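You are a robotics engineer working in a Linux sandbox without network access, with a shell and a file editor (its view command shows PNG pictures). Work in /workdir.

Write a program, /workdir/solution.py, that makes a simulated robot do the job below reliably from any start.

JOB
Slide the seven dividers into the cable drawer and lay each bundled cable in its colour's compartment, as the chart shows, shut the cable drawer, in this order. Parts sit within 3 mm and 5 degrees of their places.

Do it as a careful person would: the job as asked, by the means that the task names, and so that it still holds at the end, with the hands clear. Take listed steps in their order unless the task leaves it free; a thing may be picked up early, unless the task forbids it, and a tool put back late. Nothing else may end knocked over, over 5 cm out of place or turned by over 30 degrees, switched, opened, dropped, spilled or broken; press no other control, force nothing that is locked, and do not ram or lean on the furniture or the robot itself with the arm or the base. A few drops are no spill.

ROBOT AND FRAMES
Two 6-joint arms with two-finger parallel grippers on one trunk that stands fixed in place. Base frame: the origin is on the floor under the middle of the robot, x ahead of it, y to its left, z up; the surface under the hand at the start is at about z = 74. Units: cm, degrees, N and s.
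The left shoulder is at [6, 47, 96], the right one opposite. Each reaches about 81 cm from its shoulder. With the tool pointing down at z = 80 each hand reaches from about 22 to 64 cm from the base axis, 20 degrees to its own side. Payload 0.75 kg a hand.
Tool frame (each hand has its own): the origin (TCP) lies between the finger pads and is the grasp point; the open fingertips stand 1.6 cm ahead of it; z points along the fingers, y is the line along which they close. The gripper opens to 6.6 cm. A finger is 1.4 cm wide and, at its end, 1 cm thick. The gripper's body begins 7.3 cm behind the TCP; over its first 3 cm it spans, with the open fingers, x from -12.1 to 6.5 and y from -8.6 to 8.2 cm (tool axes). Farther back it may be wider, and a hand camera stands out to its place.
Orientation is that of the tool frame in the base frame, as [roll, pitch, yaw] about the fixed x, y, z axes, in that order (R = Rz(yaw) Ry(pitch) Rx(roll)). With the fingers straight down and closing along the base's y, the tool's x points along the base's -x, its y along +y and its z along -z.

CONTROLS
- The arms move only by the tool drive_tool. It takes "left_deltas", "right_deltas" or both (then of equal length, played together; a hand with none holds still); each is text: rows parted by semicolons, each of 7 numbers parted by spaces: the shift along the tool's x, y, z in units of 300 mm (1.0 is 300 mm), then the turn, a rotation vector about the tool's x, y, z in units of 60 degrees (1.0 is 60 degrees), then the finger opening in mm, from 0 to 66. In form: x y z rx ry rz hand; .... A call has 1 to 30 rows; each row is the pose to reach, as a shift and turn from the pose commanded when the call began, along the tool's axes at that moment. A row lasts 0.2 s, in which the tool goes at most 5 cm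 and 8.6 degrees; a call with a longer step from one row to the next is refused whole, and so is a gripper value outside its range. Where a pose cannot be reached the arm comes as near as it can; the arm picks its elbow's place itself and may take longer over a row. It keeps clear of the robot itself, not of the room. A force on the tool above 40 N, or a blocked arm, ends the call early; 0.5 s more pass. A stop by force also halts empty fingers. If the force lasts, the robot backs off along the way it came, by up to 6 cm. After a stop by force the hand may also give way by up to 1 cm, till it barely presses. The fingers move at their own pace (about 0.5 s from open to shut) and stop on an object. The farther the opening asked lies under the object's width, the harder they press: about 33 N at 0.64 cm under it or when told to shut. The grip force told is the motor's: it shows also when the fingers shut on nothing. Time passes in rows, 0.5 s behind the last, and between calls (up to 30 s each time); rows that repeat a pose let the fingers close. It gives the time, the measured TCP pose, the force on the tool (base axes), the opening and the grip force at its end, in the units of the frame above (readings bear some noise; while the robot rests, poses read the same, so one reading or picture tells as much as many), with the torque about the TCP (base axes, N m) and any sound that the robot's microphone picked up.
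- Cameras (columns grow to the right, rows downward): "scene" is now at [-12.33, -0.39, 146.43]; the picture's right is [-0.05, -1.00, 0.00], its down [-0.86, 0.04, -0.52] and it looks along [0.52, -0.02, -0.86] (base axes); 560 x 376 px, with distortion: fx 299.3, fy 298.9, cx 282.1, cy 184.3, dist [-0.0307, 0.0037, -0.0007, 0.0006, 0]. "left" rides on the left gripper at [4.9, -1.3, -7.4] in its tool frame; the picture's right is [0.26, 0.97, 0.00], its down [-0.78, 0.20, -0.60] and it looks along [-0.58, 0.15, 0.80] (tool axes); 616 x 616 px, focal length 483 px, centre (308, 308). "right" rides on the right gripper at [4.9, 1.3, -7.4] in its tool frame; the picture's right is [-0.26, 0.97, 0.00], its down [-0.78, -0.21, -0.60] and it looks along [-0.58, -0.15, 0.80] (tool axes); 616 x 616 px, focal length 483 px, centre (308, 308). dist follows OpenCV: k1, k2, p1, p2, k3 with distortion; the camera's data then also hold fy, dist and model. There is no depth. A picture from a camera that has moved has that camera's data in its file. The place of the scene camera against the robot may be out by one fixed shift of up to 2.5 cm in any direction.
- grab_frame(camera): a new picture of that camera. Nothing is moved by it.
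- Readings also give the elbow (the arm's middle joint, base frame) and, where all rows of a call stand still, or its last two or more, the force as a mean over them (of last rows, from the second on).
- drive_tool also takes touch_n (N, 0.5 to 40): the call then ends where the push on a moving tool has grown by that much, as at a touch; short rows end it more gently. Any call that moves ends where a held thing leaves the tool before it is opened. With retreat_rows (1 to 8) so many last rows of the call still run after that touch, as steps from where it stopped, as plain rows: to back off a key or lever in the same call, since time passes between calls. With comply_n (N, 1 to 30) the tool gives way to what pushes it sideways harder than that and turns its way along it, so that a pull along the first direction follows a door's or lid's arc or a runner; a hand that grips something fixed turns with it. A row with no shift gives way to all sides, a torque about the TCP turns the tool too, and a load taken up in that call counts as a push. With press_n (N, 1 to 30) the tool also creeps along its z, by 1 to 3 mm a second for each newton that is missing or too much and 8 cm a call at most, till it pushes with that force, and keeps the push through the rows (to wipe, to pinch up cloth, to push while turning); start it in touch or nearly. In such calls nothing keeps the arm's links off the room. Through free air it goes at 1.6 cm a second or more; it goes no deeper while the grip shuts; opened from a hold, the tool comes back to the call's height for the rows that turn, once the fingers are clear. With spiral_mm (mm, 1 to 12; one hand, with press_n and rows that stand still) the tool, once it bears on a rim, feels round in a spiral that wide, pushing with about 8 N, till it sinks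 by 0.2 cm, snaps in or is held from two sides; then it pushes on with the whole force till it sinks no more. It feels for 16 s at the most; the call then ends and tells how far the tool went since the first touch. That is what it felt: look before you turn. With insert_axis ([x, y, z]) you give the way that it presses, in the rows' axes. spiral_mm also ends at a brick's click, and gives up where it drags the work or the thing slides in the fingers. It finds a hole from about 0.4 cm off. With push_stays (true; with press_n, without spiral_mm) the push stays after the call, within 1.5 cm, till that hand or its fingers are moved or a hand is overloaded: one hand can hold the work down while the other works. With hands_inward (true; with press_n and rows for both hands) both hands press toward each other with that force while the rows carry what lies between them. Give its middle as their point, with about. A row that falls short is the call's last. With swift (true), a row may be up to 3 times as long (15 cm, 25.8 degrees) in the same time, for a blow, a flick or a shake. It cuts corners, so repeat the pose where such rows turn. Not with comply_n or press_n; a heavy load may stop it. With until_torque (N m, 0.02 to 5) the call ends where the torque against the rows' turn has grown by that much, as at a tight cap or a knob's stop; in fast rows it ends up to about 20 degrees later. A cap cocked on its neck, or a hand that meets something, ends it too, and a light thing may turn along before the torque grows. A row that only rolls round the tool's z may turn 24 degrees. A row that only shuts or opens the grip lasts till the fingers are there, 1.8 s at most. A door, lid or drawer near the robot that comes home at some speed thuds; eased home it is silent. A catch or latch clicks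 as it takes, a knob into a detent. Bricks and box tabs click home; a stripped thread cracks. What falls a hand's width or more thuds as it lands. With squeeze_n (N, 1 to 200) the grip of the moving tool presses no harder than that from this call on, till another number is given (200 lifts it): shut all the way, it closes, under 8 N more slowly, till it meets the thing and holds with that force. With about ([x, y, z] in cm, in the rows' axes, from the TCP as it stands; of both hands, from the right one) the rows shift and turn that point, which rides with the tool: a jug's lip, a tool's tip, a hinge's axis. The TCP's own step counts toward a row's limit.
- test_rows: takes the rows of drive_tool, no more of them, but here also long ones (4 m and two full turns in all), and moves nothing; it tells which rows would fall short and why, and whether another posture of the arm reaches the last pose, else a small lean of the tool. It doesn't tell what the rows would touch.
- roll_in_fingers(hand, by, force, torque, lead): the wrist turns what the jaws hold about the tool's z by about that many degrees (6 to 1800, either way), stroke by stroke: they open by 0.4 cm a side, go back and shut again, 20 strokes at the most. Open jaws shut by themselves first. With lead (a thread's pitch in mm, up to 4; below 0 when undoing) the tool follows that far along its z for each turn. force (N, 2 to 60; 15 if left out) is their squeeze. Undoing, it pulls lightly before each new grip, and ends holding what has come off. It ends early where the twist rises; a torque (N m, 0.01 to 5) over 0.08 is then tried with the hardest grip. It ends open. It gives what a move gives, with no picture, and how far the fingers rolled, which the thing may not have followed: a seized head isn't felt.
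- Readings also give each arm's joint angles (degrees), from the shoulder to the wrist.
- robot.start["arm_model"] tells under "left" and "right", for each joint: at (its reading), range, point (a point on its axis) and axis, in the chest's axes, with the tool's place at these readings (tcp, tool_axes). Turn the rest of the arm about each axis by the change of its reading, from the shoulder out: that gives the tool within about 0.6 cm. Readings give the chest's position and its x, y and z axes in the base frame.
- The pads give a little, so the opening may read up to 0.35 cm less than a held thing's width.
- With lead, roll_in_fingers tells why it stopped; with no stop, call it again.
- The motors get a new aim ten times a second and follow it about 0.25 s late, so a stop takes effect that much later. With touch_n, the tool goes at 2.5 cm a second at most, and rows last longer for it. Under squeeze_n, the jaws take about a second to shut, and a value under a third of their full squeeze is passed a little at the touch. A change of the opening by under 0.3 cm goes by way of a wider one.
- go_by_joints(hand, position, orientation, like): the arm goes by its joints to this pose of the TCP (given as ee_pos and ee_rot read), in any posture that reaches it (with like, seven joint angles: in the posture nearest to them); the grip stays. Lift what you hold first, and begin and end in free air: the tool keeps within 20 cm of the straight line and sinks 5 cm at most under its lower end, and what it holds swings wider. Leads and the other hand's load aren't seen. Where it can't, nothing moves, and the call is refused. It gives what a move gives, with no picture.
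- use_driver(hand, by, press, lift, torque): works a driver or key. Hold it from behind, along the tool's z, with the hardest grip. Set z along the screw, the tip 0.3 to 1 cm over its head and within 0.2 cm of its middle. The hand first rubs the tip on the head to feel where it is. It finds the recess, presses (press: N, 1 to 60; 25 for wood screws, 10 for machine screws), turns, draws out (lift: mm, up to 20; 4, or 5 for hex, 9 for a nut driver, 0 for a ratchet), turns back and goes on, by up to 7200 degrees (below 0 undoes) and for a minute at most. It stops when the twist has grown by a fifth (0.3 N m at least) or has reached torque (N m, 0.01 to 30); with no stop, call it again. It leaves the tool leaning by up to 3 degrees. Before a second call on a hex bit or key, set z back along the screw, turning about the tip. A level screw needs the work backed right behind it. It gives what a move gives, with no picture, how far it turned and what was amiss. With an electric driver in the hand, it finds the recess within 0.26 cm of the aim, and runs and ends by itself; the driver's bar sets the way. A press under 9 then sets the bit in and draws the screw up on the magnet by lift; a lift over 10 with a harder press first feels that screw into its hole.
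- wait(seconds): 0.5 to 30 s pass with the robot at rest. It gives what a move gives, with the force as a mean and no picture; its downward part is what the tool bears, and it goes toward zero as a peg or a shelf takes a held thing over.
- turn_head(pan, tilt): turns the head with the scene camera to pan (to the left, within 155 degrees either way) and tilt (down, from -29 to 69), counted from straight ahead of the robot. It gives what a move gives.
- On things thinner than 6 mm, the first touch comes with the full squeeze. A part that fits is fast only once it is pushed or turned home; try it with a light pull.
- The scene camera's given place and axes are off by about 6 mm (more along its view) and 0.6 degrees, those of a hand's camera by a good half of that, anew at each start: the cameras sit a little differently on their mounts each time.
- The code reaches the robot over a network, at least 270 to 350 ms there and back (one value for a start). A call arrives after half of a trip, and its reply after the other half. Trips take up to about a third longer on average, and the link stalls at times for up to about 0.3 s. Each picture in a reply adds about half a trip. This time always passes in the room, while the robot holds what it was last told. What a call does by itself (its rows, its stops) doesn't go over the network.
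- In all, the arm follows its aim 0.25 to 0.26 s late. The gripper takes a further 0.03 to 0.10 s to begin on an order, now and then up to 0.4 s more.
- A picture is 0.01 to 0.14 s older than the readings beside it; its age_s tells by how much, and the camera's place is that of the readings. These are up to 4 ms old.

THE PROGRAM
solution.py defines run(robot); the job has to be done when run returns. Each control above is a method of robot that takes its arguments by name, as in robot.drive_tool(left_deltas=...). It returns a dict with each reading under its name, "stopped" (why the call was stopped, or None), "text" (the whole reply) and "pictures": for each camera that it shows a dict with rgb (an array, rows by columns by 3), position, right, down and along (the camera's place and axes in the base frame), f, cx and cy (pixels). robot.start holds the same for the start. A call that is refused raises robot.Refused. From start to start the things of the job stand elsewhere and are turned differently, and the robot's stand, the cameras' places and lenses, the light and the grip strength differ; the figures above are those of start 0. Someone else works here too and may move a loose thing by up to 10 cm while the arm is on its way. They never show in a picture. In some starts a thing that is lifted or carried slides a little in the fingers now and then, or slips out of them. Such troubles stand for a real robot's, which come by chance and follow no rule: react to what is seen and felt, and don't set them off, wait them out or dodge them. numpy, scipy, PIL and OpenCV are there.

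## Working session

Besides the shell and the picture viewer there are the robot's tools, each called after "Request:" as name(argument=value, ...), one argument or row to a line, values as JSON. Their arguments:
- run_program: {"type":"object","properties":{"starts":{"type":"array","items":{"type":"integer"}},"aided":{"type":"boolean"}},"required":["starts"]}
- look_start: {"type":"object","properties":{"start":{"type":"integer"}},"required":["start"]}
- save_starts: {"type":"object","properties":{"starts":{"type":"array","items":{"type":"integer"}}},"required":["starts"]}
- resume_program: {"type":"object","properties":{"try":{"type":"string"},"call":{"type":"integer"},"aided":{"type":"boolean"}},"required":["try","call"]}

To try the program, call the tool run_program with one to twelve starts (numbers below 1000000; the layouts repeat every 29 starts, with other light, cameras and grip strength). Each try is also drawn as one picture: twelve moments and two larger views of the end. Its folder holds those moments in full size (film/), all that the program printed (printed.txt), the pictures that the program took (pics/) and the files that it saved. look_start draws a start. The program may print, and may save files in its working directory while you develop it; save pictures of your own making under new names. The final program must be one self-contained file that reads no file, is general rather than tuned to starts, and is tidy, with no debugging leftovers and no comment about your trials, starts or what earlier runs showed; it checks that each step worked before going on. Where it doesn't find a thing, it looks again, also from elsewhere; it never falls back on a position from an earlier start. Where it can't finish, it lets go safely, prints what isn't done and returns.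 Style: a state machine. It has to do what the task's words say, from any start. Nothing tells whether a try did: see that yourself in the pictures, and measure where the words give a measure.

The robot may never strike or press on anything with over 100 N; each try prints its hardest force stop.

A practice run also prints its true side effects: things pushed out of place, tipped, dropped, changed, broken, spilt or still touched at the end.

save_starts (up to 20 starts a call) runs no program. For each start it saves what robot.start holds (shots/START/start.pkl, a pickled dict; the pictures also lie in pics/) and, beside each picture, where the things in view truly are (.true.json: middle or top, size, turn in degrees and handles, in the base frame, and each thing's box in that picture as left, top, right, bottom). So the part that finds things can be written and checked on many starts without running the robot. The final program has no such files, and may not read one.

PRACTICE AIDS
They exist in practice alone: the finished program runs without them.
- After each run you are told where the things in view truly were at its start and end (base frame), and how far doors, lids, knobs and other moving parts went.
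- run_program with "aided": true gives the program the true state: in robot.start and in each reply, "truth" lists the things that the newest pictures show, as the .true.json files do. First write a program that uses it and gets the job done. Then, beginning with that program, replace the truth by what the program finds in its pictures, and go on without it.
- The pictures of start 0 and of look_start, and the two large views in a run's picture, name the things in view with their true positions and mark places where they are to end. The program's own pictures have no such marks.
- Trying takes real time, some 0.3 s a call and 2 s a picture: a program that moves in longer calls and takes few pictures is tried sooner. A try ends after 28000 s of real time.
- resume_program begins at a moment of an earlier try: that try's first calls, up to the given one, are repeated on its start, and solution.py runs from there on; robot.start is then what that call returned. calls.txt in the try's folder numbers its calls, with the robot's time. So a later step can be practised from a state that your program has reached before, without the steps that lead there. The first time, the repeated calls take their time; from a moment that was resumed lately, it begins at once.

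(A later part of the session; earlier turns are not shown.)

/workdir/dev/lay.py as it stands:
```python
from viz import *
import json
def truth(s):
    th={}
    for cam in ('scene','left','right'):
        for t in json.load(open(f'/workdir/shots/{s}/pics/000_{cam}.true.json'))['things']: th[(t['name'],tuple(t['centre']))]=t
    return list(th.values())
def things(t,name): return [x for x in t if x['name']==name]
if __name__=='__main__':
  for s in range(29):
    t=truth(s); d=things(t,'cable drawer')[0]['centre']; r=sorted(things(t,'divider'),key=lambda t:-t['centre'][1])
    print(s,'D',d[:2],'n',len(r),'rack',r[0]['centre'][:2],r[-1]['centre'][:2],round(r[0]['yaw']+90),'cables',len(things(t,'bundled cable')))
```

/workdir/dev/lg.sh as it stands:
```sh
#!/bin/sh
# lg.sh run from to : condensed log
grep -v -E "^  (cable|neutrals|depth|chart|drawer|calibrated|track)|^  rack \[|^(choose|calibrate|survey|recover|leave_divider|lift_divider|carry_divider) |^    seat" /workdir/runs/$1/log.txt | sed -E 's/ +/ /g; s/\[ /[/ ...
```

```bash
cd /workdir && sh dev/lg.sh 030_start103 1 2000 200 | grep -n -E "SETBACK|plan |put_aside|CABLE|   gap|  drop|lay_cable|sight" | tail -70; ls runs/030_start103 runs/030_start109; cat dev/fake.py
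```

```text
19: sight 57 [-8.9 0.27 7.33] [6. 0.44 7.07] True true [-1.4 0.4 7.1 1. 0.2] F [1.3 -1.8 3.4]
21: sight 59 [-7.43 0.08 6.67] [7.47 0.15 6.52] True true [0. 0.2 6.5 0. 0.2] F [-9.7 7.7 2.8]
23: sight 61 [-7.29 -0.1 5.08] [7.61 -0.09 4.98] True true [0.2 0. 4.9 0. 0.2] F [0.9 -2.1 3.8]
25: sight 63 [-7.53 -0.01 2.8] [7.37 0.01 2.74] False true [-0.1 0.1 2.6 0. 0.1] F [3.4 -1.1 5.3]
37: sight 83 [-8.51 -0.04 7.17] [6.39 -0.01 6.94] True true [-1.1 0. 6.9 0. 0.2] F [1.9 2.4 3.8]
39: sight 85 [-7.27 0.37 7.] [7.63 0.49 6.95] True true [0.1 0.5 6.8 0. 0.1] F [-12.7 -18.7 1.]
41: sight 87 [-7.38 0.09 6.62] [7.52 0.2 6.49] True true [0. 0.2 6.4 0. 0.2] F [2.5 4.6 3.1]
43: sight 89 [-7.46 -0.09 5.13] [7.44 -0.12 4.87] True true [0. -0.1 4.9 0. 0.2] F [-4.3 -6.6 2.4]
45: sight 91 [-7.51 -0.07 2.84] [7.39 -0.02 2.8] False true [-0.1 0. 2.7 0. 0.] F [-7.6 -12.9 4.9]
56: sight 110 [-8.82 -0.41 7.09] [6.07 -0.49 6.76] True true None F [-9.3 -12.4 0.7]
58: sight 112 [-7.5 -0.01 6.6] [7.4 -0.03 6.47] True true None F [-10. -11.8 2.5]
60: sight 114 [-7.34 0.02 6.61] [7.56 0.05 6.57] True true None F [-10.6 -11.7 2.3]
62: sight 116 [-7.36 -0.03 5.18] [7.54 -0.01 5.] True true None F [0.7 1.5 3.4]
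64: sight 118 [-7.48 -0. 2.74] [7.42 -0.04 2.66] False true None F [1.8 1.9 4.3]
76: sight 136 [-9.04 0.1 7.29] [5.85 0.23 7.04] True true [0.2 6. 0. 0. 0.] F [0.6 1.7 3.9]
78: sight 138 [-7.7 0.03 6.57] [7.19 0.17 6.25] True true [0.2 6. 0. 0. 0.] F [-9.2 -8.6 2.4]
80: sight 140 [-7.46 0.12 6.31] [7.44 0.13 6.12] True true [0.2 6. 0. 0. 0.] F [-7.8 -9.1 2.3]
82: sight 142 [-7.43 0.17 6.28] [7.47 0.19 6.12] True true [0.2 6. 0. 0. 0.] F [-1.6 -0.1 4.2]
84: sight 144 [-7.39 0.05 5.1] [7.5 0.06 4.87] True true [0.3 0.1 4.8 0. 0.2] F [0.9 3. 3.9]
86: sight 146 [-7.59 -0.05 2.67] [7.31 0.02 2.53] False true [0.1 0. 2.4 0. 0.1] F [2.1 2. 4.8]
98: sight 162 [-8.88 -0.28 7.09] [6.01 -0.2 6.92] True true None F [-8. -8. 1.8]
100: sight 164 [-7.57 -0.2 6.59] [7.32 -0.22 6.3] True true None F [-8.3 -7.1 1.4]
102: sight 166 [-7.36 -0.11 6.38] [7.54 -0.16 6.2] True true None F [-7.9 -6.3 3.]
104: sight 168 [-7.29 -0.11 4.92] [7.61 -0.12 4.75] True true None F [0.1 0.5 3.1]
106: sight 170 [-7.56 0. 2.84] [7.34 -0. 2.73] False true [0.1 0. 2.7 0. 0.1] F [2.6 0.6 4.7]
117: sight 188 [-8.65 -0.35 7.19] [6.25 -0.42 7.01] True true [0. 6. 0. 0. 0.] F [-7.6 -7.2 1.7]
119: sight 190 [-7.3 -0.33 6.45] [7.6 -0.53 6.21] True true [0. 6. 0. 0. 0.] F [-9. -5.2 2.1]
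121: sight 192 [-7.38 -0.01 6.43] [7.52 0.02 6.36] True true [0. 6. 0. 0. 0.] F [-6.7 -6.3 4.]
123: sight 194 [-7.28 -0.07 5.08] [7.62 -0.05 4.94] True true [0.4 -0.1 4.8 0. 0.3] F [0.2 0.8 3.]
125: sight 196 [-7.67 0. 2.76] [7.23 0.01 2.63] False true [0. 0. 2.5 0. 0.2] F [3.2 1. 4.8]
144: sight 229 [-8.71 0.33 7.55] [6.19 0.42 7.32] True true [0. 6. 0. 0. 0.] F [-8.8 11.9 0.5]
146: sight 231 [-7.27 0.22 6.53] [7.63 0.25 6.36] True true [0. 6. 0. 0. 0.] F [-9.5 10.5 1.5]
148: sight 233 [-7.37 0.02 5.02] [7.52 0.05 4.9] True true [0.1 0. 4.9 0. 0.1] F [0.4 -1.4 4.2]
150: sight 235 [-7.53 0.03 2.67] [7.37 0.02 2.61] False true [-0.1 0. 2.5 0. 0.1] F [0.5 -0.8 4.4]
154: plan white left [0. -0.43] [0.34 0. -0.94] 4.8 spot None
155: sight white 242 [-0.2 -0. 0.] 0.79 true [-0.1 0.14 -0.05 -0. 2.3]
158:lay_cable 246 548.8
164: CABLE white left [-0.1 -0.2 2.] 0.75 true None
166: plan grey left [0. -0.43] [0.34 0. -0.94] 4.8 spot None
167: sight grey 258 [0.1 -0.6 -2.] 0.84 true None
170:lay_cable 262 583.7
175: CABLE grey left [-0.5 -0.1 2.] 0.8 true None
177: plan black left [0. -0.41] [0.44 0. -0.9] 4.8 spot None
178: sight black 274 [0.1 0. -2.] 0.75 true None
181:lay_cable 278 616.8
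182:put_aside 278 616.8
185:SETBACK put_aside what the hand held had to be put down again 285
186:SETBACK survey not everything is in sight 297
187:SETBACK survey not everything is in sight 307
189: plan black left [0. -0.41] [0.44 0. -0.9] 4.8 spot None
190: sight black 315 [0.6 0.1 -2.] 0.77 true None
193:lay_cable 319 736.6
194:put_aside 319 736.6
197:SETBACK put_aside what the hand held had to be put down again 326
198:SETBACK survey not everything is in sight 338
199:SETBACK survey not everything is in sight 348
200:SETBACK survey not everything is in sight 358
201:SETBACK survey not everything is in sight 368
202:SETBACK survey not everything is in sight 378
203:SETBACK survey not everything is in sight 388
204:SETBACK survey not everything is in sight 398
205:SETBACK survey not everything is in sight 408
206:SETBACK survey not everything is in sight 418
207:SETBACK survey not everything is in sight 428
208:SETBACK survey not everything is in sight 438
209:SETBACK survey not everything is in sight 448
runs/030_start103:
calls.txt
dump.pkl
film
film.png
log.txt
pics
printed.txt
solution.py
state285.pkl
state297.pkl
state307.pkl
state326.pkl
state338.pkl
state348.pkl
state358.pkl
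state368.pkl
state378.pkl
state388.pkl
state398.pkl
state408.pkl
state418.pkl
state428.pkl
state438.pkl
state448.pkl

runs/030_start109:
calls.txt
dump.pkl
film
film.png
log.txt
pics
printed.txt
solution.py
state308.pkl
state327.pkl
state346.pkl
state365.pkl
state384.pkl
state403.pkl
state422.pkl
state441.pkl
state460.pkl
state479.pkl
state498.pkl
state517.pkl
state536.pkl
state555.pkl
state574.pkl
state593.pkl
from viz import *
from lay import truth,things
import pickle
base.log=lambda *a:0
base.dump=lambda *a,**k:0
class R:
    def __init__(s,n): s.start=pickle.load(open(f'/workdir/shots/{n}/start.pkl','rb'))
def world(s,dividers=True):
    t=truth(s); d=things(t,'cable drawer')[0]['centre']; D=pose([d[0]+1.8,d[1],FLOOR_Z]); r=things(t,'divider')
    room=Room(); room.put('table',np.eye(4),[TABLE]); room.put('stand',np.eye(4),STAND); room.put('drawer',D,drawer_shape()[1]+[HANDLE,CABINET,CHART])
    RK=pose(np.mean([x['centre'] for x in r],0),turn('z',r[0]['yaw']+90)); room.put('rack',RK,[RACK_BLOCK])
    if dividers: room.put('dividers',D,divider_solids(range(7)))
    C=[pose([*c['centre'][:2],CABLE_Z],turn('z',c['yaw'])) for c in things(t,'bundled cable')]
    for i,c in enumerate(C): room.put(i,c,[CABLE_BOX])
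    rb=R(s); return room,D,RK,C,[Arm(rb,x,room) for x in ('left','right')]
def fake_job(s):
    room,D,RK,C,arms=world(s); j=Job(R(s)); j.open_drawer=D; j.order=COLOURS; j.rack=RK if abs(heading(RK[:3,0]))<90 else RK@END_FOR_END; j.cables=dict(zip(COLOURS,C)); j.uncalibrated=[]
    j.table=np.float32([[D[0,3]-33,-100],[D[0,3]-33,100],[90,100],[90,-100]]); j.refresh_room(); return j
```

```bash
cd /workdir && sh dev/lg.sh 030_start109 1 2000 200 | grep -n -E "SETBACK|plan |put_aside|CABLE|   gap|  drop|lay_cable|sight" | head -70; cat src/f_z_colour.py src/f_zz_scene.py
```

```text
10: sight 45 [-8.5 -0.27 7.2] [6.4 -0.2 7.11] True true [-1.1 -0.3 7. 0. 0.3] F [-2.7 -4.7 2.4]
12: sight 47 [-7.41 -0.08 6.77] [7.49 -0.05 6.71] True true [0. -0.1 6.5 0. 0.2] F [-12.7 -18.2 0.]
14: sight 49 [-7.34 0.01 5.25] [7.56 0.03 5.15] True true [0.1 0. 5. 0. 0.3] F [2.1 3.8 4.2]
16: sight 51 [-7.5 -0.07 2.93] [7.4 -0.04 2.78] False true [0. 0. 2.7 0. 0.2] F [2.6 0.8 4.3]
28: sight 72 [-8.43 -0.27 7.26] [6.47 -0.2 7.32] True true [0. 6. 0. 0. 0.] F [0.1 2. 3.9]
30: sight 74 [-7.62 -0.29 6.47] [7.28 -0.28 6.34] True true [0. 6. 0. 0. 0.] F [-10. -11.9 1.5]
32: sight 76 [-7.43 -0.17 6.32] [7.47 -0.13 6.11] True true [0. 6. 0. 0. 0.] F [-10.7 -11.5 1.6]
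34: sight 78 [-7.42 -0.22 4.94] [7.48 -0.31 4.68] True true [0. -0.2 4.6 -1. 0.3] F [-2. -2. 4.1]
36: sight 80 [-7.26 -0.12 4.81] [7.64 -0.18 4.7] True true [0.1 -0.1 4.6 0. 0.2] F [3. 2.2 3.7]
38: sight 82 [-7.33 -0.16 4.67] [7.57 -0.17 4.53] True true [0.1 -0.1 4.4 0. 0.2] F [2.3 3.7 2.7]
40: sight 84 [-7.23 0. 4.6] [7.67 -0.04 4.44] True true [0.2 0. 4.3 0. 0.1] F [-10.2 -12.8 2.7]
42: sight 86 [-7.48 -0.04 2.74] [7.42 -0.02 2.71] False true [-0.1 0. 2.6 0. 0.] F [-0.3 -0.7 5.1]
55: sight 104 [-8.7 -0.28 7.37] [6.2 -0.2 7.29] True true [-0.1 6. 0. 0. 0.] F [1.3 2.3 4.3]
57: sight 106 [-7.73 -0.07 6.5] [7.17 0. 6.34] True true [-0.1 6. 0. 0. 0.] F [-9.7 -8.6 2.]
59: sight 108 [-7.34 -0.09 6.32] [7.56 -0.05 6.16] True true [-0.1 6. 0. 0. 0.] F [-9.5 -8.3 2.5]
61: sight 110 [-7.25 -0.1 5.18] [7.65 -0.19 5.12] True true [0.1 -0.1 4.8 -1. 0.2] F [2.3 3. 4.2]
63: sight 112 [-7.43 -0.08 4.89] [7.47 -0.08 4.69] True true [0. -0.1 4.6 0. 0.3] F [-1.1 -1.1 3.6]
65: sight 114 [-7.54 -0. 2.67] [7.36 0. 2.71] False true [-0.1 0. 2.5 0. 0.] F [2.4 1. 4.]
77: sight 133 [-8.46 -0.4 7.27] [6.44 -0.37 7.3] True true [0. 6. 0. 0. 0.] F [-6.5 -6.3 2.3]
79: sight 135 [-7.58 0.01 6.62] [7.32 0.11 6.44] True true [0. 6. 0. 0. 0.] F [-8.8 -7.5 0.8]
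81: sight 137 [-7.33 0.23 6.55] [7.57 0.29 6.41] True true [0. 6. 0. 0. 0.] F [-8.7 -8.3 0.6]
83: sight 139 [-7.39 -0.23 4.95] [7.51 -0.29 4.72] True true [0. -0.3 4.7 -1. 0.4] F [1.3 1.8 4.2]
85: sight 141 [-7.38 -0.12 4.69] [7.51 -0.14 4.44] True true [0. -0.1 4.4 0. 0.4] F [-7.4 -7.1 2.7]
87: sight 143 [-7.31 -0.03 2.6] [7.56 0.03 3.41] False true [0. 0. 2.8 0. 0.6] F [2.6 1.6 5.2]
89: sight 145 [-7.49 -0.03 2.16] [7.41 0.03 2.24] False true [0. 0. 2. 0. 0.1] F [-5.1 -5.8 2.6]
102: sight 162 [-8.83 -0.17 7.59] [6.07 -0.19 7.57] True true [0. 6. 0. 0. 0.] F [-6.9 -5.7 2.7]
104: sight 164 [-7.62 0.05 6.89] [7.28 0.03 6.66] True true [0. 6. 0. 0. 0.] F [-8.4 -3.8 2.4]
106: sight 166 [-7.55 -0.03 6.56] [7.35 -0.06 6.37] True true [0. 6. 0. 0. 0.] F [1.8 1.5 4.2]
108: sight 168 [-7.39 -0.05 6.45] [7.51 -0.11 6.23] True true [0. 6. 0. 0. 0.] F [-8.1 -4.9 2.5]
110: sight 170 [-7.25 -0.07 4.95] [7.65 -0.11 4.81] True true [0.3 -0.2 4.6 0. 0.4] F [1.6 2.2 5.1]
112: sight 172 [-7.43 -0.01 2.48] [7.46 0.07 2.94] False true [0. 0. 2.4 0. 0.2] F [2.4 1. 3.2]
133: sight 208 [-8.96 0.44 7.44] [5.92 0.56 6.61] True true [-1.4 0.5 6.9 1. 0.9] F [-0.5 0.7 4.]
135: sight 210 [-7.82 -0.32 6.55] [7.08 -0.47 6.44] True true [-0.4 -0.3 6.3 0. 0.3] F [-7.5 7.9 2.5]
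137: sight 212 [-7.42 -0.16 6.5] [7.48 -0.27 6.42] True true [0. -0.1 6.3 0. 0.2] F [-7.6 6.9 3.1]
139: sight 214 [-7.38 -0.12 5.07] [7.52 -0.15 4.98] True true [0.1 -0.1 4.9 0. 0.2] F [0.2 -1.8 4.8]
141: sight 216 [-7.48 0.01 2.71] [7.42 0.01 2.58] False true [0. 0.1 2.5 0. 0.2] F [2. -0.8 3.9]
162: sight 250 [-8.54 0.19 7.31] [6.36 0.2 7.15] True true [0. -6. 0. 0. 0.] F [-0.3 0. 4.1]
164: sight 252 [-7.42 0.02 6.62] [7.48 -0.09 6.45] True true [0. -6. 0. 0. 0.] F [-9.6 12. 2.1]
166: sight 254 [-7.46 0.07 5.01] [7.44 -0.03 4.82] True true [0. 0. 4.7 0. 0.3] F [0.6 -0.7 3.2]
168: sight 256 [-7.55 0.03 2.65] [7.35 0.02 2.53] False true None F [-3. 5.8 4.9]
172: plan white left [0. -0.43] [0.34 0. -0.94] 3.7 spot None
173: sight white 263 [0.2 -0.1 -2.] 0.78 true None
176:lay_cable 267 594.7
182: CABLE white left [-0. 0.1 6.] 0.79 true None
184: plan black left [0. -0.41] [0.44 0. -0.9] 4.8 spot None
185: sight black 279 [0.1 -0.2 0.] 0.79 true None
188:lay_cable 283 632.9
193: CABLE black left [-0.8 -0.1 2.] 0.63 true None
195: plan blue right [0. -0.43] [0.34 0. -0.94] 4.8 spot None
196: sight blue 297 [0.9 0.2 -3.] 0.69 true None
199:lay_cable 301 681.1
200:put_aside 301 681.1
203:SETBACK put_aside what the hand held had to be put down again 308
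205: plan blue right [0. -0.43] [0.34 0. -0.94] 4.8 spot None
206: sight blue 316 [0.7 0.2 -3.] 0.59 true None
209:lay_cable 320 725.9
210:put_aside 320 725.9
213:SETBACK put_aside what the hand held had to be put down again 327
215: plan blue right [0. -0.43] [0.34 0. -0.94] 4.8 spot None
216: sight blue 335 [0.5 0. -3.] 0.61 true None
219:lay_cable 339 770.5
220:put_aside 339 770.5
223:SETBACK put_aside what the hand held had to be put down again 346
225: plan blue right [0. -0.43] [0.34 0. -0.94] 4.8 spot None
226: sight blue 354 [0.5 0.3 0.] 0.58 true None
229:lay_cable 358 813.2
230:put_aside 358 813.2
233:SETBACK put_aside what the hand held had to be put down again 365
235: plan blue right [0. -0.43] [0.34 0. -0.94] 4.8 spot None
236: sight blue 373 [0.8 0.3 0.] 0.63 true None
# ------------------------------------------------------------------ seeing things by their colour

# Log brightness, red over green and blue over green, each against the table top.
TONES = {'table': [(0, 0, 0), (-0.6, 0, 0)], 'lining': [(-0.7, 0.49, -0.49)], 'wood': [(-0.4, 0.15, -0.23)],
         'case': [(-1.7, 0.55, -0.25), (-1.4, 0.3, -0.05), (-1.6, 1.0, -0.3)],
         'neutral': [(0.2, -0.05, 0.09), (-0.6, -0.06, 0.14), (-1.15, -0.01, 0.03), (-1.6, 0.08, 0.04)],
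         'blue': [(-0.4, -0.33, 0.36)], 'green': [(-0.45, -0.4, -0.19)], 'yellow': [(-0.3, 0.07, -0.6)],
         'pink': [(-0.2, 0.32, 0.24)], 'red': [(-0.5, 0.6, 0.02), (-1.0, 1.0, 0.02)]}
NEUTRALS = {'white': 0.11, 'grey': -0.25, 'black': -1.12}
USUAL_TABLE = np.array([5.1, 0.05, -0.16])
CABLE = np.array([10.2, 3.0, 2.3])
CABLE_OUTLINE = [box(-5.0, 5.0, -0.8, 0.8, -0.3, 0.3)] + [box(s * 1.5, s * 4.2, -1.3, 1.3, -0.5, 0.5) for s in (-1, 1)]


def tones_of(rgb):
    shades = np.log(rgb + 6)
    return np.stack([shades.mean(-1), shades[..., 0] - shades[..., 1], shades[..., 2] - shades[..., 1]], -1)


def kinds_of(tones):
    """For each of these tones, given against the table's, the index of the nearest kind of surface."""
    return np.argmin([np.square((tones[..., None, :] - known) * [0.15, 1, 1]).sum(-1).min(-1) for known in TONES.values()], axis=0)


class Plan:
    """A picture laid out on the xy plane of a frame, with the kind of surface that shows in each cell."""

    def __init__(self, picture, frame, half_x, half_y, step, hiding=()):
        self.frame, self.step, self.eye = frame, step, apply(inverse(frame), picture.camera[:3, 3])
        self.cells = np.stack(np.meshgrid(span(half_x, step), span(half_y, step), [0.0]), -1)[:, :, 0]
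        pixels = picture.project(apply(frame, self.cells))
        self.known = picture.shows(pixels)
        for T, solids in hiding:
            self.known &= ~self.shadow(T, solids)
        self.rgb = sample(picture.rgb, pixels)
        tones, table = tones_of(self.rgb), USUAL_TABLE
        for tolerance in (0.12, 0.06):
            bare = self.known & (np.abs(tones - table) < [1, tolerance, tolerance]).all(-1)
            table = np.median(tones[bare], axis=0) if bare.sum() > 0.2 * self.known.sum() > 0 else table
        self.table_tone, self.tones, self.kinds = table, tones - table, kinds_of(tones - table)

    def mask(self, kind):
        return self.known & (self.kinds == list(TONES).index(kind))

    def shadow(self, T, solids, reach=None):
        """The cells that these boxes cover as seen from the camera; with a reach, only so many round the origin."""
        shape = self.known.shape if reach is None else (2 * reach + 1,) * 2
        covered = np.zeros(shape, np.uint8)
        for solid in solids:
            rays = apply(inverse(self.frame) @ T, box_points(solid, 1000)) - self.eye
            points = self.eye + rays * self.eye[2] / np.maximum(-rays[:, 2:], 0.05 * self.eye[2])
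            corners = (points[:, :2] / self.step + (np.array(shape[::-1]) - 1) / 2) * 16
            cv2.fillConvexPoly(covered, cv2.convexHull(corners.round().astype(np.int32)), 1, shift=4)
        return covered > 0

    def keep_to_table(self):
        """Leave out all that lies off the table.  Returns the table's outline in the world."""
        _, parts, sizes, _ = cv2.connectedComponentsWithStats(self.mask('table').astype(np.uint8), connectivity=4)
        hull = cv2.convexHull(cv2.findNonZero((parts == 1 + sizes[1:, -1].argmax()).astype(np.uint8)))
        self.known &= cv2.fillConvexPoly(np.zeros(parts.shape, np.uint8), hull, 1) > 0
        return apply(self.frame, self.cells[hull[:, 0, 1], hull[:, 0, 0]])[:, :2].astype(np.float32)

    def drop_bulky(self, kind):
        """Leave out patches of this kind that are too wide for a cable."""
        inner = cv2.distanceTransform(self.mask(kind).astype(np.uint8), cv2.DIST_L2, 3) * self.step
        apart = cv2.distanceTransform((inner < 2.7).astype(np.uint8), cv2.DIST_L2, 3) * self.step
        self.kinds[apart < 5] = -1

    def match(self, kind, solids, angles):
        """The pose on the plane at which these boxes best cover the cells of this kind, and its score."""
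        mask, known = self.mask(kind).astype(np.float32), self.known.astype(np.float32)
        reach = int((np.abs(solids).max() * 1.4 + 3) / self.step)
        best = (None, -np.inf)
        for angle in angles:
            T = pose(rotation=turn('z', angle))
            inside = self.shadow(self.frame @ T, solids, reach)
            distance = cv2.distanceTransform((~inside).astype(np.uint8), cv2.DIST_L2, 3) * self.step
            scores = correlate(mask - 0.3 * known, inside) / 0.7 - correlate(mask, np.abs(distance - 1) < 0.6)
            if scores.max() > best[1]:
                best = (self.frame @ shifted(T, self.cells.reshape(-1, 3)[scores.argmax()]), scores.max())
        return best


def correlate(image, kernel):
    return cv2.filter2D(image, -1, (kernel / kernel.sum()).astype(np.float32), borderType=cv2.BORDER_CONSTANT)


def flat(length, width):
    return [box(-length / 2, length / 2, -width / 2, width / 2, 0, 0)]


def cable_kind(colour):
    return 'neutral' if colour in NEUTRALS else colour


def match_cable(plan, colour, swing):
    rough = plan.match(cable_kind(colour), CABLE_OUTLINE, span(swing, 6))[0]
    return plan.match(cable_kind(colour), CABLE_OUTLINE, heading((inverse(plan.frame) @ rough)[:3, 0]) + span(4, 1))


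def fit_cable(picture, guess, colour, hiding):
    """The pose of a cable that lies on the table near the guess, and how well it shows."""
    plan = Plan(picture, guess, CABLE[0] / 2 + 3.5, CABLE[1] / 2 + 5.5, 0.1, hiding)
    plan.drop_bulky(cable_kind(colour))
    return match_cable(plan, colour, 24)


def fit_laid_cable(picture, place, colour, hiding):
    """The same in a compartment, whose lining may give a pale cable the table's tone."""
    plan = Plan(picture, place, CABLE[0] / 2 + 2.5, PITCH / 2 + 1.5, 0.1, hiding)
    plan.kinds[plan.mask('table')] = list(TONES).index('neutral')
    return match_cable(plan, colour, 18)


def find_cables(plan, colours):
    """The poses of those of these cables that show in a plan, by colour."""
    found, neutrals = {}, []
    names = [colour for colour in colours if colour in NEUTRALS]
    plan.drop_bulky('neutral')
    for colour in [*colours, *names[:1]]:
        T, score = plan.match(cable_kind(colour), flat(9.6, 2.1), range(0, 180, 6))
        log('  cable', colour, T[:2, 3], round(heading(T[:3, 0])), round(score, 2))  #dbg
        if score < 0.35:
            continue
        inside, near, around = (plan.shadow(T, flat(9 + rim, 1.4 + rim)) for rim in (0, 3, 6))
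        plan.kinds[near] = -1
        if colour in NEUTRALS:
            light = [plan.tones[around & plan.mask(kind), 0] - TONES[kind][0][0] for kind in ('table', 'lining')]
            neutrals.append((T, np.median(plan.tones[inside, 0]) - np.median(np.concatenate(light + [[0]])), score))
        else:
            found[colour] = T
    if neutrals:
        poses, shades, scores = zip(*neutrals)
        log('  neutrals', np.array(shades), np.array(scores))  #dbg
        misfits = np.abs(np.subtract.outer(shades, [NEUTRALS[name] for name in names]))
        pairs = zip(*linear_sum_assignment(np.minimum(misfits, 0.5) - 0.5 * np.array(scores)[:, None]))
        found.update({names[k]: poses[i] for i, k in pairs if misfits[i, k] < 0.3})
    return found


# ------------------------------------------------------------------ the view from the head

RACK_PITCH, RACK_Z = 3.1, 76.6
RACK_BLOCK = box(-3.6, 3.6, -11.1, 11.1, TABLE_Z - RACK_Z, 75.8 - RACK_Z)


def locate_drawer(picture):
    """The open drawer's pose and the camera's pose that agrees with the drawer's known height; or None."""
    plan = Plan(picture, pose([55, 0, FLOOR_Z + WALL_TOP]), 25, 65, 0.4)
    rough, score = plan.match('lining', flat(13.5, 48), [0])
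    if score < 0.2:
        return None
    edges = [([x, -PANEL_Y, z], [x, PANEL_Y, z]) for x, z in ((PANEL_X, PANEL_FOOT), (-HALF_INSIDE, PANEL_TOP))]
    edges += [([x, -SIDE_IN, z], [x, SIDE_IN, z]) for x, z in ((BACK_OUT, WALL_TOP), (BLOCK_X, 0))]
    for s in (-1, 1):
        edges.append(([-HALF_INSIDE, s * SIDE_OUT, WALL_TOP], [BLOCK_X, s * SIDE_OUT, WALL_TOP]))
        edges.append(([PANEL_X, s * PANEL_Y, PANEL_FOOT], [PANEL_X, s * PANEL_Y, PANEL_TOP]))
    edges = np.concatenate([edges, LABEL_RIMS])
    guess = inverse(picture.camera) @ shifted(rough, [0.5, 0, -WALL_TOP])
    poses = guess @ pose_grid(span(3, 0.3), span(1.5, 0.3), [0], [0], [0], span(3, 1))
    seed = poses[outline_scores(picture, poses, edges, reach=1.2).argmax()]
    fit = Fit(picture, seed, edges, [], [3, 3, 2, 0.4, 0.05, 1], (3, 2, 1.5, 1.5), guess, spacing=0.2)
    drawer = level(picture.camera @ fit.T, FLOOR_Z)
    log('  drawer', score, (picture.camera @ fit.T)[:3, 3], fit.count, fit.share)  #dbg
    return (drawer, drawer @ inverse(fit.T)) if fit.share > 0.5 else None


def depth_of(picture, open_drawer):
    """How far the drawer is pushed in, from where the pale table ends under its dark front."""
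    plan = Plan(picture, open_drawer @ pose([PANEL_X + TRAVEL / 2, 0, PANEL_FOOT]), TRAVEL / 2 + 3, SIDE_IN, 0.1)
    dark = (plan.mask('case') | plan.mask('lining')).mean(0)
    rise = np.convolve(dark, np.repeat([1, -1], 15) / 15, 'valid')
    depth = plan.cells[0, 15 + rise.argmax(), 0] + TRAVEL / 2 - 0.2
    log('  depth', depth, rise.max())  #dbg
    return depth if rise.max() > 0.3 else None


def read_chart(picture, drawer):
    """The compartments' colours from left to right, as the chart on the cabinet draws them; or None."""
    plan = Plan(picture, drawer @ pose([CABINET_X + 8, 0, 21], turn('y', -70) @ turn('z', -90)), 26, 14, 0.2)
    paper = np.percentile(plan.rgb.reshape(-1, 3), 85, axis=0)
    drawn = (plan.rgb[..., 0] / paper[0] > 1.12 * plan.rgb[..., 1] / paper[1]) & plan.known
    boxes = cv2.connectedComponentsWithStats(drawn.astype(np.uint8))[2][1:]
    if not len(boxes):
        return None
    left, top, width, height, _ = boxes[boxes[:, -1].argmax()]
    bands = [[(left + width * (0.5 + 0.1185 * (k - 3.5)), top + height / 2 + rise) for rise in (-2, 0, 2)] for k in range(8)]
    misfits = np.linalg.norm(sample(plan.rgb, bands).mean(1)[:, None] / paper - LABEL_COLOURS, axis=2)
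    cells, colours = linear_sum_assignment(misfits)
    log('  chart', width, height, misfits[cells, colours])  #dbg
    return tuple(COLOURS[k] for k in colours) if misfits[cells, colours].mean() < 0.25 else None


def in_slot(slot):
    """A divider's pose in the rack's frame."""
    return pose([0, (3 - slot) * RACK_PITCH, 0])


def rack_solids(slots):
    return [RACK_BLOCK] + [DIVIDER_BOX + in_slot(slot)[:3, 3] for slot in slots]


def fit_rack(picture, guess, slots, swing, hiding):
    """The rack's pose, with dividers in these slots, from its outline near the guess; and how well it fits."""
    for reach, step, angles in ((26, 0.4, span(swing, 4)), (19, 0.2, span(3, 1))):
        guess, score = Plan(picture, guess, reach, reach, step, hiding).match('wood', rack_solids(slots), angles)
    return guess, score


def locate_rack(picture, slots, hiding):
    """The pose of the rack, which has dividers in these slots; or None."""
    plan = Plan(picture, pose([45, 0, RACK_Z]), 25, 70, 0.6, hiding)
    plan.keep_to_table()
    rough = plan.match('wood', rack_solids(slots), span(60, 10))[0]
    rack, score = fit_rack(picture, rough, slots, 16, hiding)
    log('  rack', rack[:2, 3], heading(rack[:3, 0]), score)  #dbg
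    return rack if score > 0.45 else None
```

```bash
cd /workdir && sh dev/lg.sh 030_start103 1 2000 220 | sed -n 174,200p; echo; sh dev/lg.sh 030_start109 1 2000 220 | sed -n 194,215p; grep -n -E "^  (cable|neutrals)" runs/030_start103/log.txt | sed -n '1,400p' | tail -64; ls runs/030_start103/pics | tail -60 | tr '\n' ' '
```

```text
check_cable 270 598.5
 CABLE grey left [-0.5 -0.1 2.] 0.8 true None
take_cable 272 600.5
 plan black left [0. -0.41] [0.44 0. -0.9] 4.8 spot None
 sight black 274 [0.1 0. -2.] 0.75 true None
 hand [-0.14 -0.11 0.09 0.33 -0.49 -0.45]
 gap 1.94
lay_cable 278 616.8
put_aside 278 616.8
 lowered [0.15 0.3 -0.13 0.68 0.22 0.35] 1.94
 opened 2.64 2.6399999999999997
SETBACK put_aside what the hand held had to be put down again 285
SETBACK survey not everything is in sight 297
SETBACK survey not everything is in sight 307
take_cable 313 715.7
 plan black left [0. -0.41] [0.44 0. -0.9] 4.8 spot None
 sight black 315 [0.6 0.1 -2.] 0.77 true None
 hand [-0.1 -0.21 -0.09 0.17 0.01 -0.1]
 gap 1.95
lay_cable 319 736.6
put_aside 319 736.6
 lowered [-0.03 0.15 -0.19 0.5 0.12 0.07] 1.95
 opened 2.61 2.65
SETBACK put_aside what the hand held had to be put down again 326
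SETBACK survey not everything is in sight 338
SETBACK survey not everything is in sight 348
SETBACK survey not everything is in sight 358

take_cable 294 657.5
 plan blue right [0. -0.43] [0.34 0. -0.94] 4.8 spot None
 sight blue 297 [0.9 0.2 -3.] 0.69 true None
 hand [-0.2 -0.04 -0.03 0.58 -0.35 -0.08]
 gap 1.9
lay_cable 301 681.1
put_aside 301 681.1
 lowered [0.03 -0.1 0.1 -0.22 -0.12 0.03] 1.9
 opened 2.61 2.5999999999999996
SETBACK put_aside what the hand held had to be put down again 308
take_cable 314 705.8
 plan blue right [0. -0.43] [0.34 0. -0.94] 4.8 spot None
 sight blue 316 [0.7 0.2 -3.] 0.59 true None
 hand [-0.09 -0.06 -0.01 0.32 -0.41 -0.01]
 gap 1.95
lay_cable 320 725.9
put_aside 320 725.9
 lowered [0.11 -0.19 -0.12 -0.5 -0.1 -0.27] 1.95
 opened 2.63 2.65
SETBACK put_aside what the hand held had to be put down again 327
take_cable 333 750.0
 plan blue right [0. -0.43] [0.34 0. -0.94] 4.8 spot None
762:  cable yellow [31.3 16.5] 84 0.58
763:  cable pink [45.1 -4.8] 84 0.79
764:  cable red [42.1 42.9] 126 0.72
765:  cable black [34.9  0.3] 6 0.19
768:  cable black [34.9  0.3] 6 0.35
769:  cable blue [ 42.1 -15. ] 174 0.8
770:  cable green [43.  12.6] 48 0.86
771:  cable yellow [31.3 16.2] 78 0.59
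772:  cable pink [45.4 -4.8] 78 0.77
773:  cable red [42.4 42.6] 120 0.73
774:  cable black [34.9  0.3] 6 0.35
777:  cable black [34.6  0. ] 6 0.3
778:  cable blue [ 41.8 -15. ] 174 0.7
779:  cable green [43.  12.6] 48 0.88
780:  cable yellow [31.3 16.5] 78 0.63
781:  cable pink [45.1 -5.1] 78 0.78
782:  cable red [41.8 43.2] 126 0.73
783:  cable black [34.6  0. ] 6 0.3
786:  cable black [34.9  0. ] 6 0.3
787:  cable blue [ 42.1 -15. ] 174 0.75
788:  cable green [43.  12.6] 48 0.87
789:  cable yellow [31.3 15.9] 84 0.57
790:  cable pink [45.4 -4.8] 78 0.77
791:  cable red [42.4 42.6] 120 0.75
792:  cable black [34.9  0. ] 6 0.3
798:  cable black [34.6  0. ] 6 0.23
799:  cable blue [ 42.1 -15. ] 174 0.73
800:  cable green [43.  12.6] 48 0.86
801:  cable yellow [31.3 15.9] 84 0.55
802:  cable pink [45.1 -4.8] 78 0.78
803:  cable red [42.1 42.9] 120 0.73
804:  cable black [34.6  0. ] 6 0.23
807:  cable black [34.9  0. ] 6 0.3
808:  cable blue [ 42.1 -15. ] 174 0.79
809:  cable green [43.  12.6] 48 0.87
810:  cable yellow [31.3 15.9] 78 0.54
811:  cable pink [45.4 -4.8] 78 0.76
812:  cable red [42.1 42.9] 120 0.75
813:  cable black [34.9  0. ] 6 0.3
816:  cable black [34.6  0. ] 6 0.29
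817:  cable blue [ 41.8 -15. ] 174 0.72
818:  cable green [43.  12.6] 48 0.87
819:  cable yellow [31.3 16.5] 78 0.58
820:  cable pink [45.1 -5.1] 84 0.81
821:  cable red [42.1 42.6] 120 0.77
822:  cable black [34.6  0. ] 6 0.29
825:  cable black [34.9  0. ] 6 0.29
826:  cable blue [ 42.4 -15. ] 174 0.79
827:  cable green [43.  12.6] 48 0.86
828:  cable yellow [31.3 16.5] 84 0.58
829:  cable pink [45.4 -4.8] 78 0.75
830:  cable red [42.4 42.6] 120 0.72
831:  cable black [34.9  0. ] 6 0.29
837:  cable black [34.9  0.3] 6 0.21
838:  cable blue [ 42.1 -15. ] 174 0.75
839:  cable green [43.  12.6] 48 0.86
840:  cable yellow [31.  15.6] 84 0.58
841:  cable pink [45.1 -4.8] 84 0.78
842:  cable red [42.1 42.9] 126 0.74
843:  cable black [34.9  0.3] 6 0.21
846:  cable black [34.9  0.3] 6 0.33
847:  cable blue [ 42.1 -15. ] 174 0.79
848:  cable green [43.  12.6] 48 0.87
849:  cable yellow [31.3 16.2] 78 0.6
419_scene.json 419_scene.png 421_scene.json 421_scene.png 425_scene.json 425_scene.png 427_scene.json 427_scene.png 429_scene.json 429_scene.png 431_scene.json 431_scene.png 435_scene.json 435_scene.png 437_scene.json 437_scene.png 439_scene.json 439_scene.png 441_scene.json 441_scene.png 445_scene.json 445_scene.png 447_scene.json 447_scene.png 449_scene.json 449_scene.png 451_scene.json 451_scene.png 455_scene.json 455_scene.png 457_scene.json 457_scene.png 459_scene.json 459_scene.png 461_scene.json 461_scene.png 465_scene.json 465_scene.png 467_scene.json 467_scene.png 469_scene.json 469_scene.png 471_scene.json 471_scene.png 475_scene.json 475_scene.png 477_scene.json 477_scene.png 479_scene.json 479_scene.png 481_scene.json 481_scene.png 485_scene.json 485_scene.png 487_scene.json 487_scene.png 489_scene.json 489_scene.png 491_scene.json 491_scene.png 
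```

```bash
cd /workdir && cat dev/spy.py dev/viz.py dev/t_v.py; cat src/c_shapes.py src/c_z_room.py
```

```text
import pickle, time
np.set_printoptions(precision=2,suppress=True,linewidth=190)
OUT=open('log.txt','w'); LOG=[]
def log(*a): print(*a,file=OUT,flush=True)
class Spy:
    def __init__(s,r): s.r=r; s.start=r.start; s.Refused=r.Refused; s.truth=r.start.get('truth'); s.D0=(things(s.truth or [],'cable drawer') or [{'centre':None}])[0]['centre']; s.n=0; s.t=0; s.grabs=0
    def __getattr__(s,k):
        def f(**kw):
            o=getattr(s.r,k)(**kw); s.n+=1; s.t=o.get('time',s.t)
            if k=='grab_frame': s.truth=o.get('truth'); s.pic=o['pictures'][kw['camera']]; s.pic['index']=s.grabs; s.pic['truth']=s.truth; s.grabs+=1
            elif o.get('stopped') or 'reach' in o['text'] or 'ound' in o['text']: log('   !!',s.n,k,o['text'][o['text'].find('head pan'):][25:400].replace('\n',' '))
            return o
        return f
def things(t,name): return [x for x in (t if isinstance(t,list) else t['things']) if x['name']==name]
def eul(T): return Rotation.from_matrix(T[:3,:3]).as_euler('xyz',degrees=True)
def true_divider(arm,k):
    r=arm.robot
    if not r.truth or r.D0 is None: return None
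    p=np.array([r.D0[0]+1.8,r.D0[1]+groove_y(k),FLOOR_Z+2]); c=things(r.truth,'divider')
    if not c: return None
    t=min(c,key=lambda x:np.linalg.norm(x['centre']-p)); return np.r_[t['centre']-p,t['yaw']%180-90,t['foot_top_z'][1]-t['foot_top_z'][0]-4]
DUMP=open('dump.pkl','wb')
class Ref:
    pass
def slim(x):
    if isinstance(x,list) and x and isinstance(x[0],Picture): return ('PICS',[slim(p) for p in x])
    if isinstance(x,Picture): return ('PIC',dict({k:v for k,v in x.__dict__.items() if k not in('rgb','free')},free=np.packbits(x.free),shape=x.free.shape))
    if isinstance(x,np.ndarray) and x.ndim==3 and len(x)>200: return ('GRID',next((k for k,v in globals().items() if v is x),None))
    return x
def dump(tag,*a,**k): pickle.dump((tag,[slim(x) for x in a],{n:slim(x) for n,x in k.items()}),DUMP); DUMP.flush()
def dumped(name):
    f=globals()[name]
    def g(*a,**k): dump(name,*a,**k); return f(*a,**k)
    globals()[name]=g
for n_ in ('fit_divider','fit_drawer','fit_cable','fit_laid_cable','fit_rack','track_drawer','find_stray_divider'):
    if n_ in globals(): dumped(n_)
_init=Picture.__init__
def _init2(s,d): _init(s,d); s.index=d.get('index'); s.truth=d.get('truth')
Picture.__init__=_init2
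def true_offset(arm,G):
    c=things(arm.robot.truth or [],'divider')
    if not c: return None
    t=min(c,key=lambda x:np.linalg.norm(x['centre']-G[:3,3])); return np.r_[apply(inverse(G),t['centre']),wrap(t['yaw']+90-heading(G[:3,0]),180)]

JOB=[]
def to_true(): 
    j=JOB[0]; d=j.robot.D0; return pose([d[0]+1.8,d[1],FLOOR_Z])@inverse(j.open_drawer)
def true_cable(arm,G,colour):
    c=things(arm.robot.truth or [],'bundled cable')
    if not c or arm.robot.D0 is None: return None
    G=to_true()@G; t=min(c,key=lambda x:np.linalg.norm(x['centre']-G[:3,3])); return np.r_[apply(inverse(G),t['centre']),wrap(t['yaw']-heading(G[:3,0]),180),t['foot_top_z'][1]-t['foot_top_z'][0]]
def true_laid(arm,colour): return true_cable(arm,JOB[0].compartment(colour),colour)
_to=true_offset
def true_offset(arm,G): return None if arm.robot.D0 is None else _to(arm,to_true()@G)
def true_stray(arm,G):
    c=things(arm.robot.truth or [],'divider')
    if not c or arm.robot.D0 is None: return None
    G=to_true()@G; t=min(c,key=lambda x:np.linalg.norm(x['centre']-G[:3,3])); return np.array(t['centre']),t['centre']-G[:3,3],t['yaw'],t['tilt'],t['foot_top_z']
def save_state(job):
    st={k:(job.arms.index(v) if isinstance(v,Arm) else v) for k,v in job.__dict__.items() if k not in('robot','room','arms','uncalibrated','gentle_grips')}
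    pickle.dump((st,[{k:v for k,v in a.__dict__.items() if k not in('robot','room')} for a in job.arms],job.room.groups,job.robot.D0),open(f'state{job.robot.n}.pkl','wb'))
def load_state(job,blob):
    st,arms,job.room.groups,job.robot.D0=pickle.loads(blob); job.__dict__.update(st); job.uncalibrated=[]; job.arm=None if job.arm is None else job.arms[job.arm]
    for a,d in zip(job.arms,arms): a.__dict__.update(d)
def dev_setup(job): pass
def dev_run(job):
    import traceback
    JOB.append(job); dev_setup(job)
    try: job.run()
    except Exception: log(traceback.format_exc()); print(traceback.format_exc()[-400:])
from base import *
def draw(p,T,edges,solids=(),o=None,col=(0,255,0),gain=None):
    if o is None:
        o=p.rgb*(gain or min(2.5,200/np.percentile(p.rgb,90))); o[~p.free]=o[~p.free]*.8+[0,0,50]; o=np.clip(o,0,255).astype(np.uint8)
    P,_=edge_points(edges,.25); c=apply(T,P); P=P[(c[:,2]>2)&unhidden(inverse(T)[:3,3],P,[(np.eye(4),solids)])]; uv=p.pixels(apply(T,P)); uv=uv[p.shows(uv,1)]
    for u,v in uv.round().astype(int): o[v,u]=col
    return o
def sheet(ims,cols,out='dev/v.png',scale=1):
    ims=list(ims)
    while len(ims)%cols: ims.append(ims[0]*0)
    m=np.vstack([np.hstack(ims[i:i+cols]) for i in range(0,len(ims),cols)])
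    if scale!=1: m=cv2.resize(m,None,fx=scale,fy=scale,interpolation=cv2.INTER_AREA if scale<1 else cv2.INTER_NEAREST)
    cv2.imwrite(out,m[...,::-1])
def hand_read(last,side): return pose(last[side+'_ee_pos'],turn('xyz',last[side+'_ee_rot']))@pose([0,0,1.6])
def q_read(last,side): return np.array(last[side+'_joint angles'])[[0,1,3,4,5,6]]*JOINT_SIGNS[side]
np.set_printoptions(precision=2,suppress=True,linewidth=170)
import pickle, glob, json, base
from PIL import Image
def load_pic(png):
    d=json.load(open(png[:-4]+'.json')); d['rgb']=np.array(Image.open(png).convert('RGB')); return Picture(d)
def replay(run,tag=None):
    files=sorted((f for f in glob.glob(f'/workdir/runs/{run}/pics/*.png') if '/000_' not in f),key=lambda f:int(f.split('/')[-1].split('_')[0])); f=open(f'/workdir/runs/{run}/dump.pkl','rb')
    def fat(x):
        if isinstance(x,tuple) and len(x)==2 and isinstance(x[0],str):
            if x[0]=='PICS': return [fat(p) for p in x[1]]
            if x[0]=='GRID': return getattr(base,x[1]) if x[1] else None
            if x[0]=='PIC':
                d=dict(x[1]); p=load_pic(files[d['index']]); sh=d.pop('shape'); d['free']=np.unpackbits(d['free'])[:sh[0]*sh[1]].reshape(sh).astype(bool); p.__dict__.update(d); p.file=files[d['index']]; return p
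        return x
    while True:
        try: t,a,k=pickle.load(f)
        except EOFError: return
        if tag is None or t==tag: yield t,[fat(x) for x in a],{n:fat(x) for n,x in k.items()}
PAL=dict(table=(200,190,160),lining=(200,100,30),wood=(140,110,60),case=(70,20,10),neutral=(255,255,255),blue=(0,80,255),green=(0,200,0),yellow=(255,255,0),pink=(255,120,220),red=(255,0,0))
def kinds(plan):
    o=np.array([PAL[k] for k in TONES],np.uint8)[plan.kinds]; o[~plan.known]=0; return o.transpose(1,0,2)[::-1,::-1].copy()
import sys; sys.path.insert(0,'/workdir/dev')
from viz import *
def files(run): return sorted((f for f in glob.glob(f'/workdir/runs/{run}/pics/*.png') if '/000_' not in f),key=lambda f:int(f.split('/')[-1].split('_')[0]))
def calls(run): return [int(l.split()[0].strip(':.')) for l in open(f'/workdir/runs/{run}/calls.txt') if 'grab_frame' in l]
ims=[]
for a in sys.argv[3:]:
    run,ns=a.split(':'); F=files(run); C=calls(run)
    for n in ns.split(','):
        i=min(range(len(C)),key=lambda i:abs(C[i]-int(n))); im=np.array(Image.open(F[i]).convert('RGB')); o=np.zeros((616,616,3),np.uint8); o[:im.shape[0],:im.shape[1]]=im
        cv2.putText(o,f'{run[4:]} {C[i]}',(5,605),0,.8,(0,255,0),2); ims.append(o)
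sheet(ims,int(sys.argv[1]),'/workdir/dev/v.png',float(sys.argv[2]))
# ------------------------------------------------------------------ shapes of the things

COLOURS = ('white', 'grey', 'black', 'blue', 'green', 'yellow', 'pink', 'red')
TABLE_Z = 74.0

# The drawer's frame: origin in the middle of its floor, x towards its back.
FLOOR_Z = 75.8
PITCH = 6.0
HALF_INSIDE, BLOCK_X, BLOCK_TOP, WALL_TOP, GROOVE = 7.53, 7.0, 3.6, 4.0, 0.46
PANEL_X, PANEL_Y, PANEL_FOOT, PANEL_TOP = -9.09, 24.96, -0.78, 5.42
SIDE_IN, SIDE_OUT, BACK_OUT = 23.81, 24.78, 8.27
CABINET_X, CABINET_Y, CABINET_OPENING, CABINET_TOP = 7.95, 26.75, 5.8, 7.35
LABEL_WIDTH, LABEL_HEIGHT, LABEL_X, LABEL_Z = 3.63, 1.83, 6.95, 2.235

# A divider's frame: origin in its middle, x along it, z up.
DIVIDER = np.array([14.9, 0.4, 4.0])
DIVIDER_BOX = np.array([-DIVIDER / 2, DIVIDER / 2])


def compartment_y(index):
    return (3.5 - index) * PITCH


def groove_y(index):
    return (3 - index) * PITCH


def box(x0, x1, y0, y1, z0, z1):
    return np.sort([[x0, y0, z0], [x1, y1, z1]], axis=0)


def divider_solids(grooves):
    return [box(-HALF_INSIDE, HALF_INSIDE, groove_y(k) - 0.25, groove_y(k) + 0.25, 0, DIVIDER[2]) for k in grooves]


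def label_corners(index):
    corners = np.array([[0, 1, 1], [0, -1, 1], [0, -1, -1], [0, 1, -1]]) * [0, LABEL_WIDTH / 2, LABEL_HEIGHT / 2]
    return corners + [LABEL_X, compartment_y(index), LABEL_Z]


LABEL_RIMS = np.array([(c[k - 1], c[k]) for c in map(label_corners, range(len(COLOURS))) for k in range(4)])
GROOVE_RIMS = np.array([[[BLOCK_X, groove_y(k) + side * GROOVE / 2, z] for z in (0.2, BLOCK_TOP - 0.2)]
                        for k in range(7) for side in (-1, 1)])


def drawer_shape():
    """The drawer's clearly visible edges and the solid boxes that may hide them."""
    edges, solids = list(LABEL_RIMS), []
    for index in range(len(COLOURS)):
        low, high = compartment_y(index) + np.array([-1, 1]) * (PITCH - GROOVE) / 2
        edges.append(([BLOCK_X, low, 0], [BLOCK_X, high, 0]))
        solids.append(box(BLOCK_X, HALF_INSIDE, low, high, 0, BLOCK_TOP))
    for s in (-1, 1):
        edges += [([-HALF_INSIDE, s * y, WALL_TOP], [BLOCK_X, s * y, WALL_TOP]) for y in (SIDE_IN, SIDE_OUT)]
        edges.append(([-BLOCK_X, s * SIDE_IN, 0], [BLOCK_X, s * SIDE_IN, 0]))
        edges.append(([PANEL_X, s * PANEL_Y, PANEL_TOP], [-HALF_INSIDE, s * PANEL_Y, PANEL_TOP]))
        solids.append(box(-HALF_INSIDE, BACK_OUT, s * SIDE_IN, s * SIDE_OUT, -0.5, WALL_TOP))
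    for x, z in ((BACK_OUT, WALL_TOP), (-HALF_INSIDE, PANEL_TOP), (PANEL_X, PANEL_FOOT)):
        edges.append(([x, -SIDE_IN, z], [x, SIDE_IN, z]))
    solids.append(FRONT_PANEL)
    solids.append(box(-HALF_INSIDE, BACK_OUT, -SIDE_IN, SIDE_IN, -0.5, 0))
    return np.array(edges, float), solids


FRONT_PANEL = box(PANEL_X, -HALF_INSIDE, -PANEL_Y, PANEL_Y, PANEL_FOOT, PANEL_TOP)
HANDLE = box(-13.1, PANEL_X, -6.5, 6.5, 3.0, 4.2)
CABINET = box(CABINET_X, CABINET_X + 20, -CABINET_Y, CABINET_Y, -2, CABINET_TOP)
CABINET_ROOF = box(CABINET_X, CABINET_X + 20, -CABINET_Y, CABINET_Y, CABINET_OPENING, CABINET_TOP)
CHART = box(CABINET_X + 1, CABINET_X + 20, -23, 23, 0, 42)
DRAWER_EDGES, DRAWER_SOLIDS = drawer_shape()
TRAVEL = 17.0


# The hand's frame: origin between the fingertips.  The finger on the +y side, at no opening:
FINGER = np.array([[0.52, 0, 0], [-0.52, 0, 0], [0.52, 0.25, 0], [-0.52, 0.25, 0], [1.7, 2.75, -6],
                   [1.9, 0.65, -6], [-2.7, 0.6, -6], [-2.7, 1.6, -6], [2.4, 2.9, -7.2], [2.4, 0.7, -7.2]])
FINGER_OUTLINE = np.array([[[0.515, 0, 0], [-0.515, 0, 0]], [[0.515, 0, 0], [0.909, 0.914, -2]],
                           [[-0.515, 0, 0], [-1.229, 0.198, -2]]])


def finger_points(points, side, gap):
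    return (np.asarray(points, float) + [0, gap / 2, 0]) * [1, side, 1]


# ------------------------------------------------------------------ keeping clear

HAND_BODY = [box(-3.5, 3.5, -8.6, 8.6, -13, -8.9), box(3, 6.5, -3.5, 3.5, -13, -8.9),
             box(-12.1, -3, -3.5, 3.5, -16, -9.5), box(-3.5, 3.5, -3.5, 3.5, -24, -13)]
LINK_RADIUS = 4.0
TABLE = box(-100, 200, -200, 200, 0, TABLE_Z)
STAND = [box(-40, 17.9, -70, 70, 0, 83)] + [box(-2, 13, y - 7, y + 7, 0, z + 2) for _, y, z in SHOULDERS.values()]


def box_points(solid, spacing):
    """Points along the edges of a box."""
    axes = [np.linspace(low, high, 2 + int((high - low) / spacing)) for low, high in solid.T]
    points = np.stack(np.meshgrid(*axes), -1).reshape(-1, 3)
    return points[((points == solid[0]) | (points == solid[1])).sum(1) >= 2]


def hand_points(gap):
    ridges = np.array([[FINGER[a], FINGER[b]] for a, b in ((0, 5), (1, 6), (2, 4), (3, 7))])
    finger = np.concatenate([ridges[:, 0] + part * (ridges[:, 1] - ridges[:, 0]) for part in np.arange(0, 1.5, 0.125)])
    return np.concatenate([finger_points(finger, side, gap) for side in (-1, 1)] + [BODY_POINTS])


def hand_solids(gap):
    return HAND_BODY + [box(-0.5 - 0.37 * back, 0.5 + 0.24 * back, side * gap / 2, side * (gap / 2 + 0.25 + 0.42 * back),
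                            -back, 1.5 - back) for side in (-1, 1) for back in np.arange(1.5, 9.1, 1.5)]


BODY_POINTS = np.concatenate([box_points(solid, 2.5) for solid in HAND_BODY])


class Room:
    """What the arms keep clear of: named groups of boxes."""

    def __init__(self):
        self.groups = {}

    def put(self, name, T, boxes):
        self.groups[name] = [(inverse(T @ pose(solid.mean(0))), (solid[1] - solid[0]) / 2) for solid in boxes]

    def remove(self, name):
        self.groups.pop(name, None)

    def clearance(self, points, ignore=()):
        """The least distance from the points (last but one axis) to anything; negative inside it."""
        least = np.full(points.shape[:-2], 20.0)
        low, high = points.reshape(-1, 3).min(0), points.reshape(-1, 3).max(0)
        for frame, half in (solid for name, group in self.groups.items() if name not in ignore for solid in group):
            if (np.abs(apply(frame, (low + high) / 2)) - half - np.abs(frame[:3, :3]) @ (high - low) / 2).max() < 8:
                beyond = np.abs(apply(frame, points)) - half
                distance = np.sqrt(np.square(np.maximum(beyond, 0)).sum(-1)) + np.minimum(beyond.max(-1), 0)
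                least = np.minimum(least, distance.min(-1))
        return least

    def way_out(self, outline, ignore):
        """The shifts that lift a thing clear, if need be from under the drawer's handle or front; or None."""
        needed = min(0.6, self.clearance(outline, ignore) - 0.35)
        for back, low, drift in itertools.product(range(0, 13, 2), (1.4, 0.2), (1, 0)):
            way = np.array([[0, 0, 0], [0, 0, low], [-back, 0, low], [-back - drift, 0, 4.6], [-back - drift, 0, 8]])
            swept = np.linspace(way[:-1], way[1:], 8).reshape(-1, 1, 3)
            if self.clearance(outline + swept, ignore).min() > needed:
                return way[1:-1]
        return None
```

```bash
cd /workdir && python3 - <<'E'
from PIL import Image
a=Image.open('runs/030_start103/pics/419_scene.png').convert('RGB'); a=a.resize((a.width*2,a.height*2),Image.LANCZOS); a.save('dev/v.png')
E
```

```text
(no output)
```

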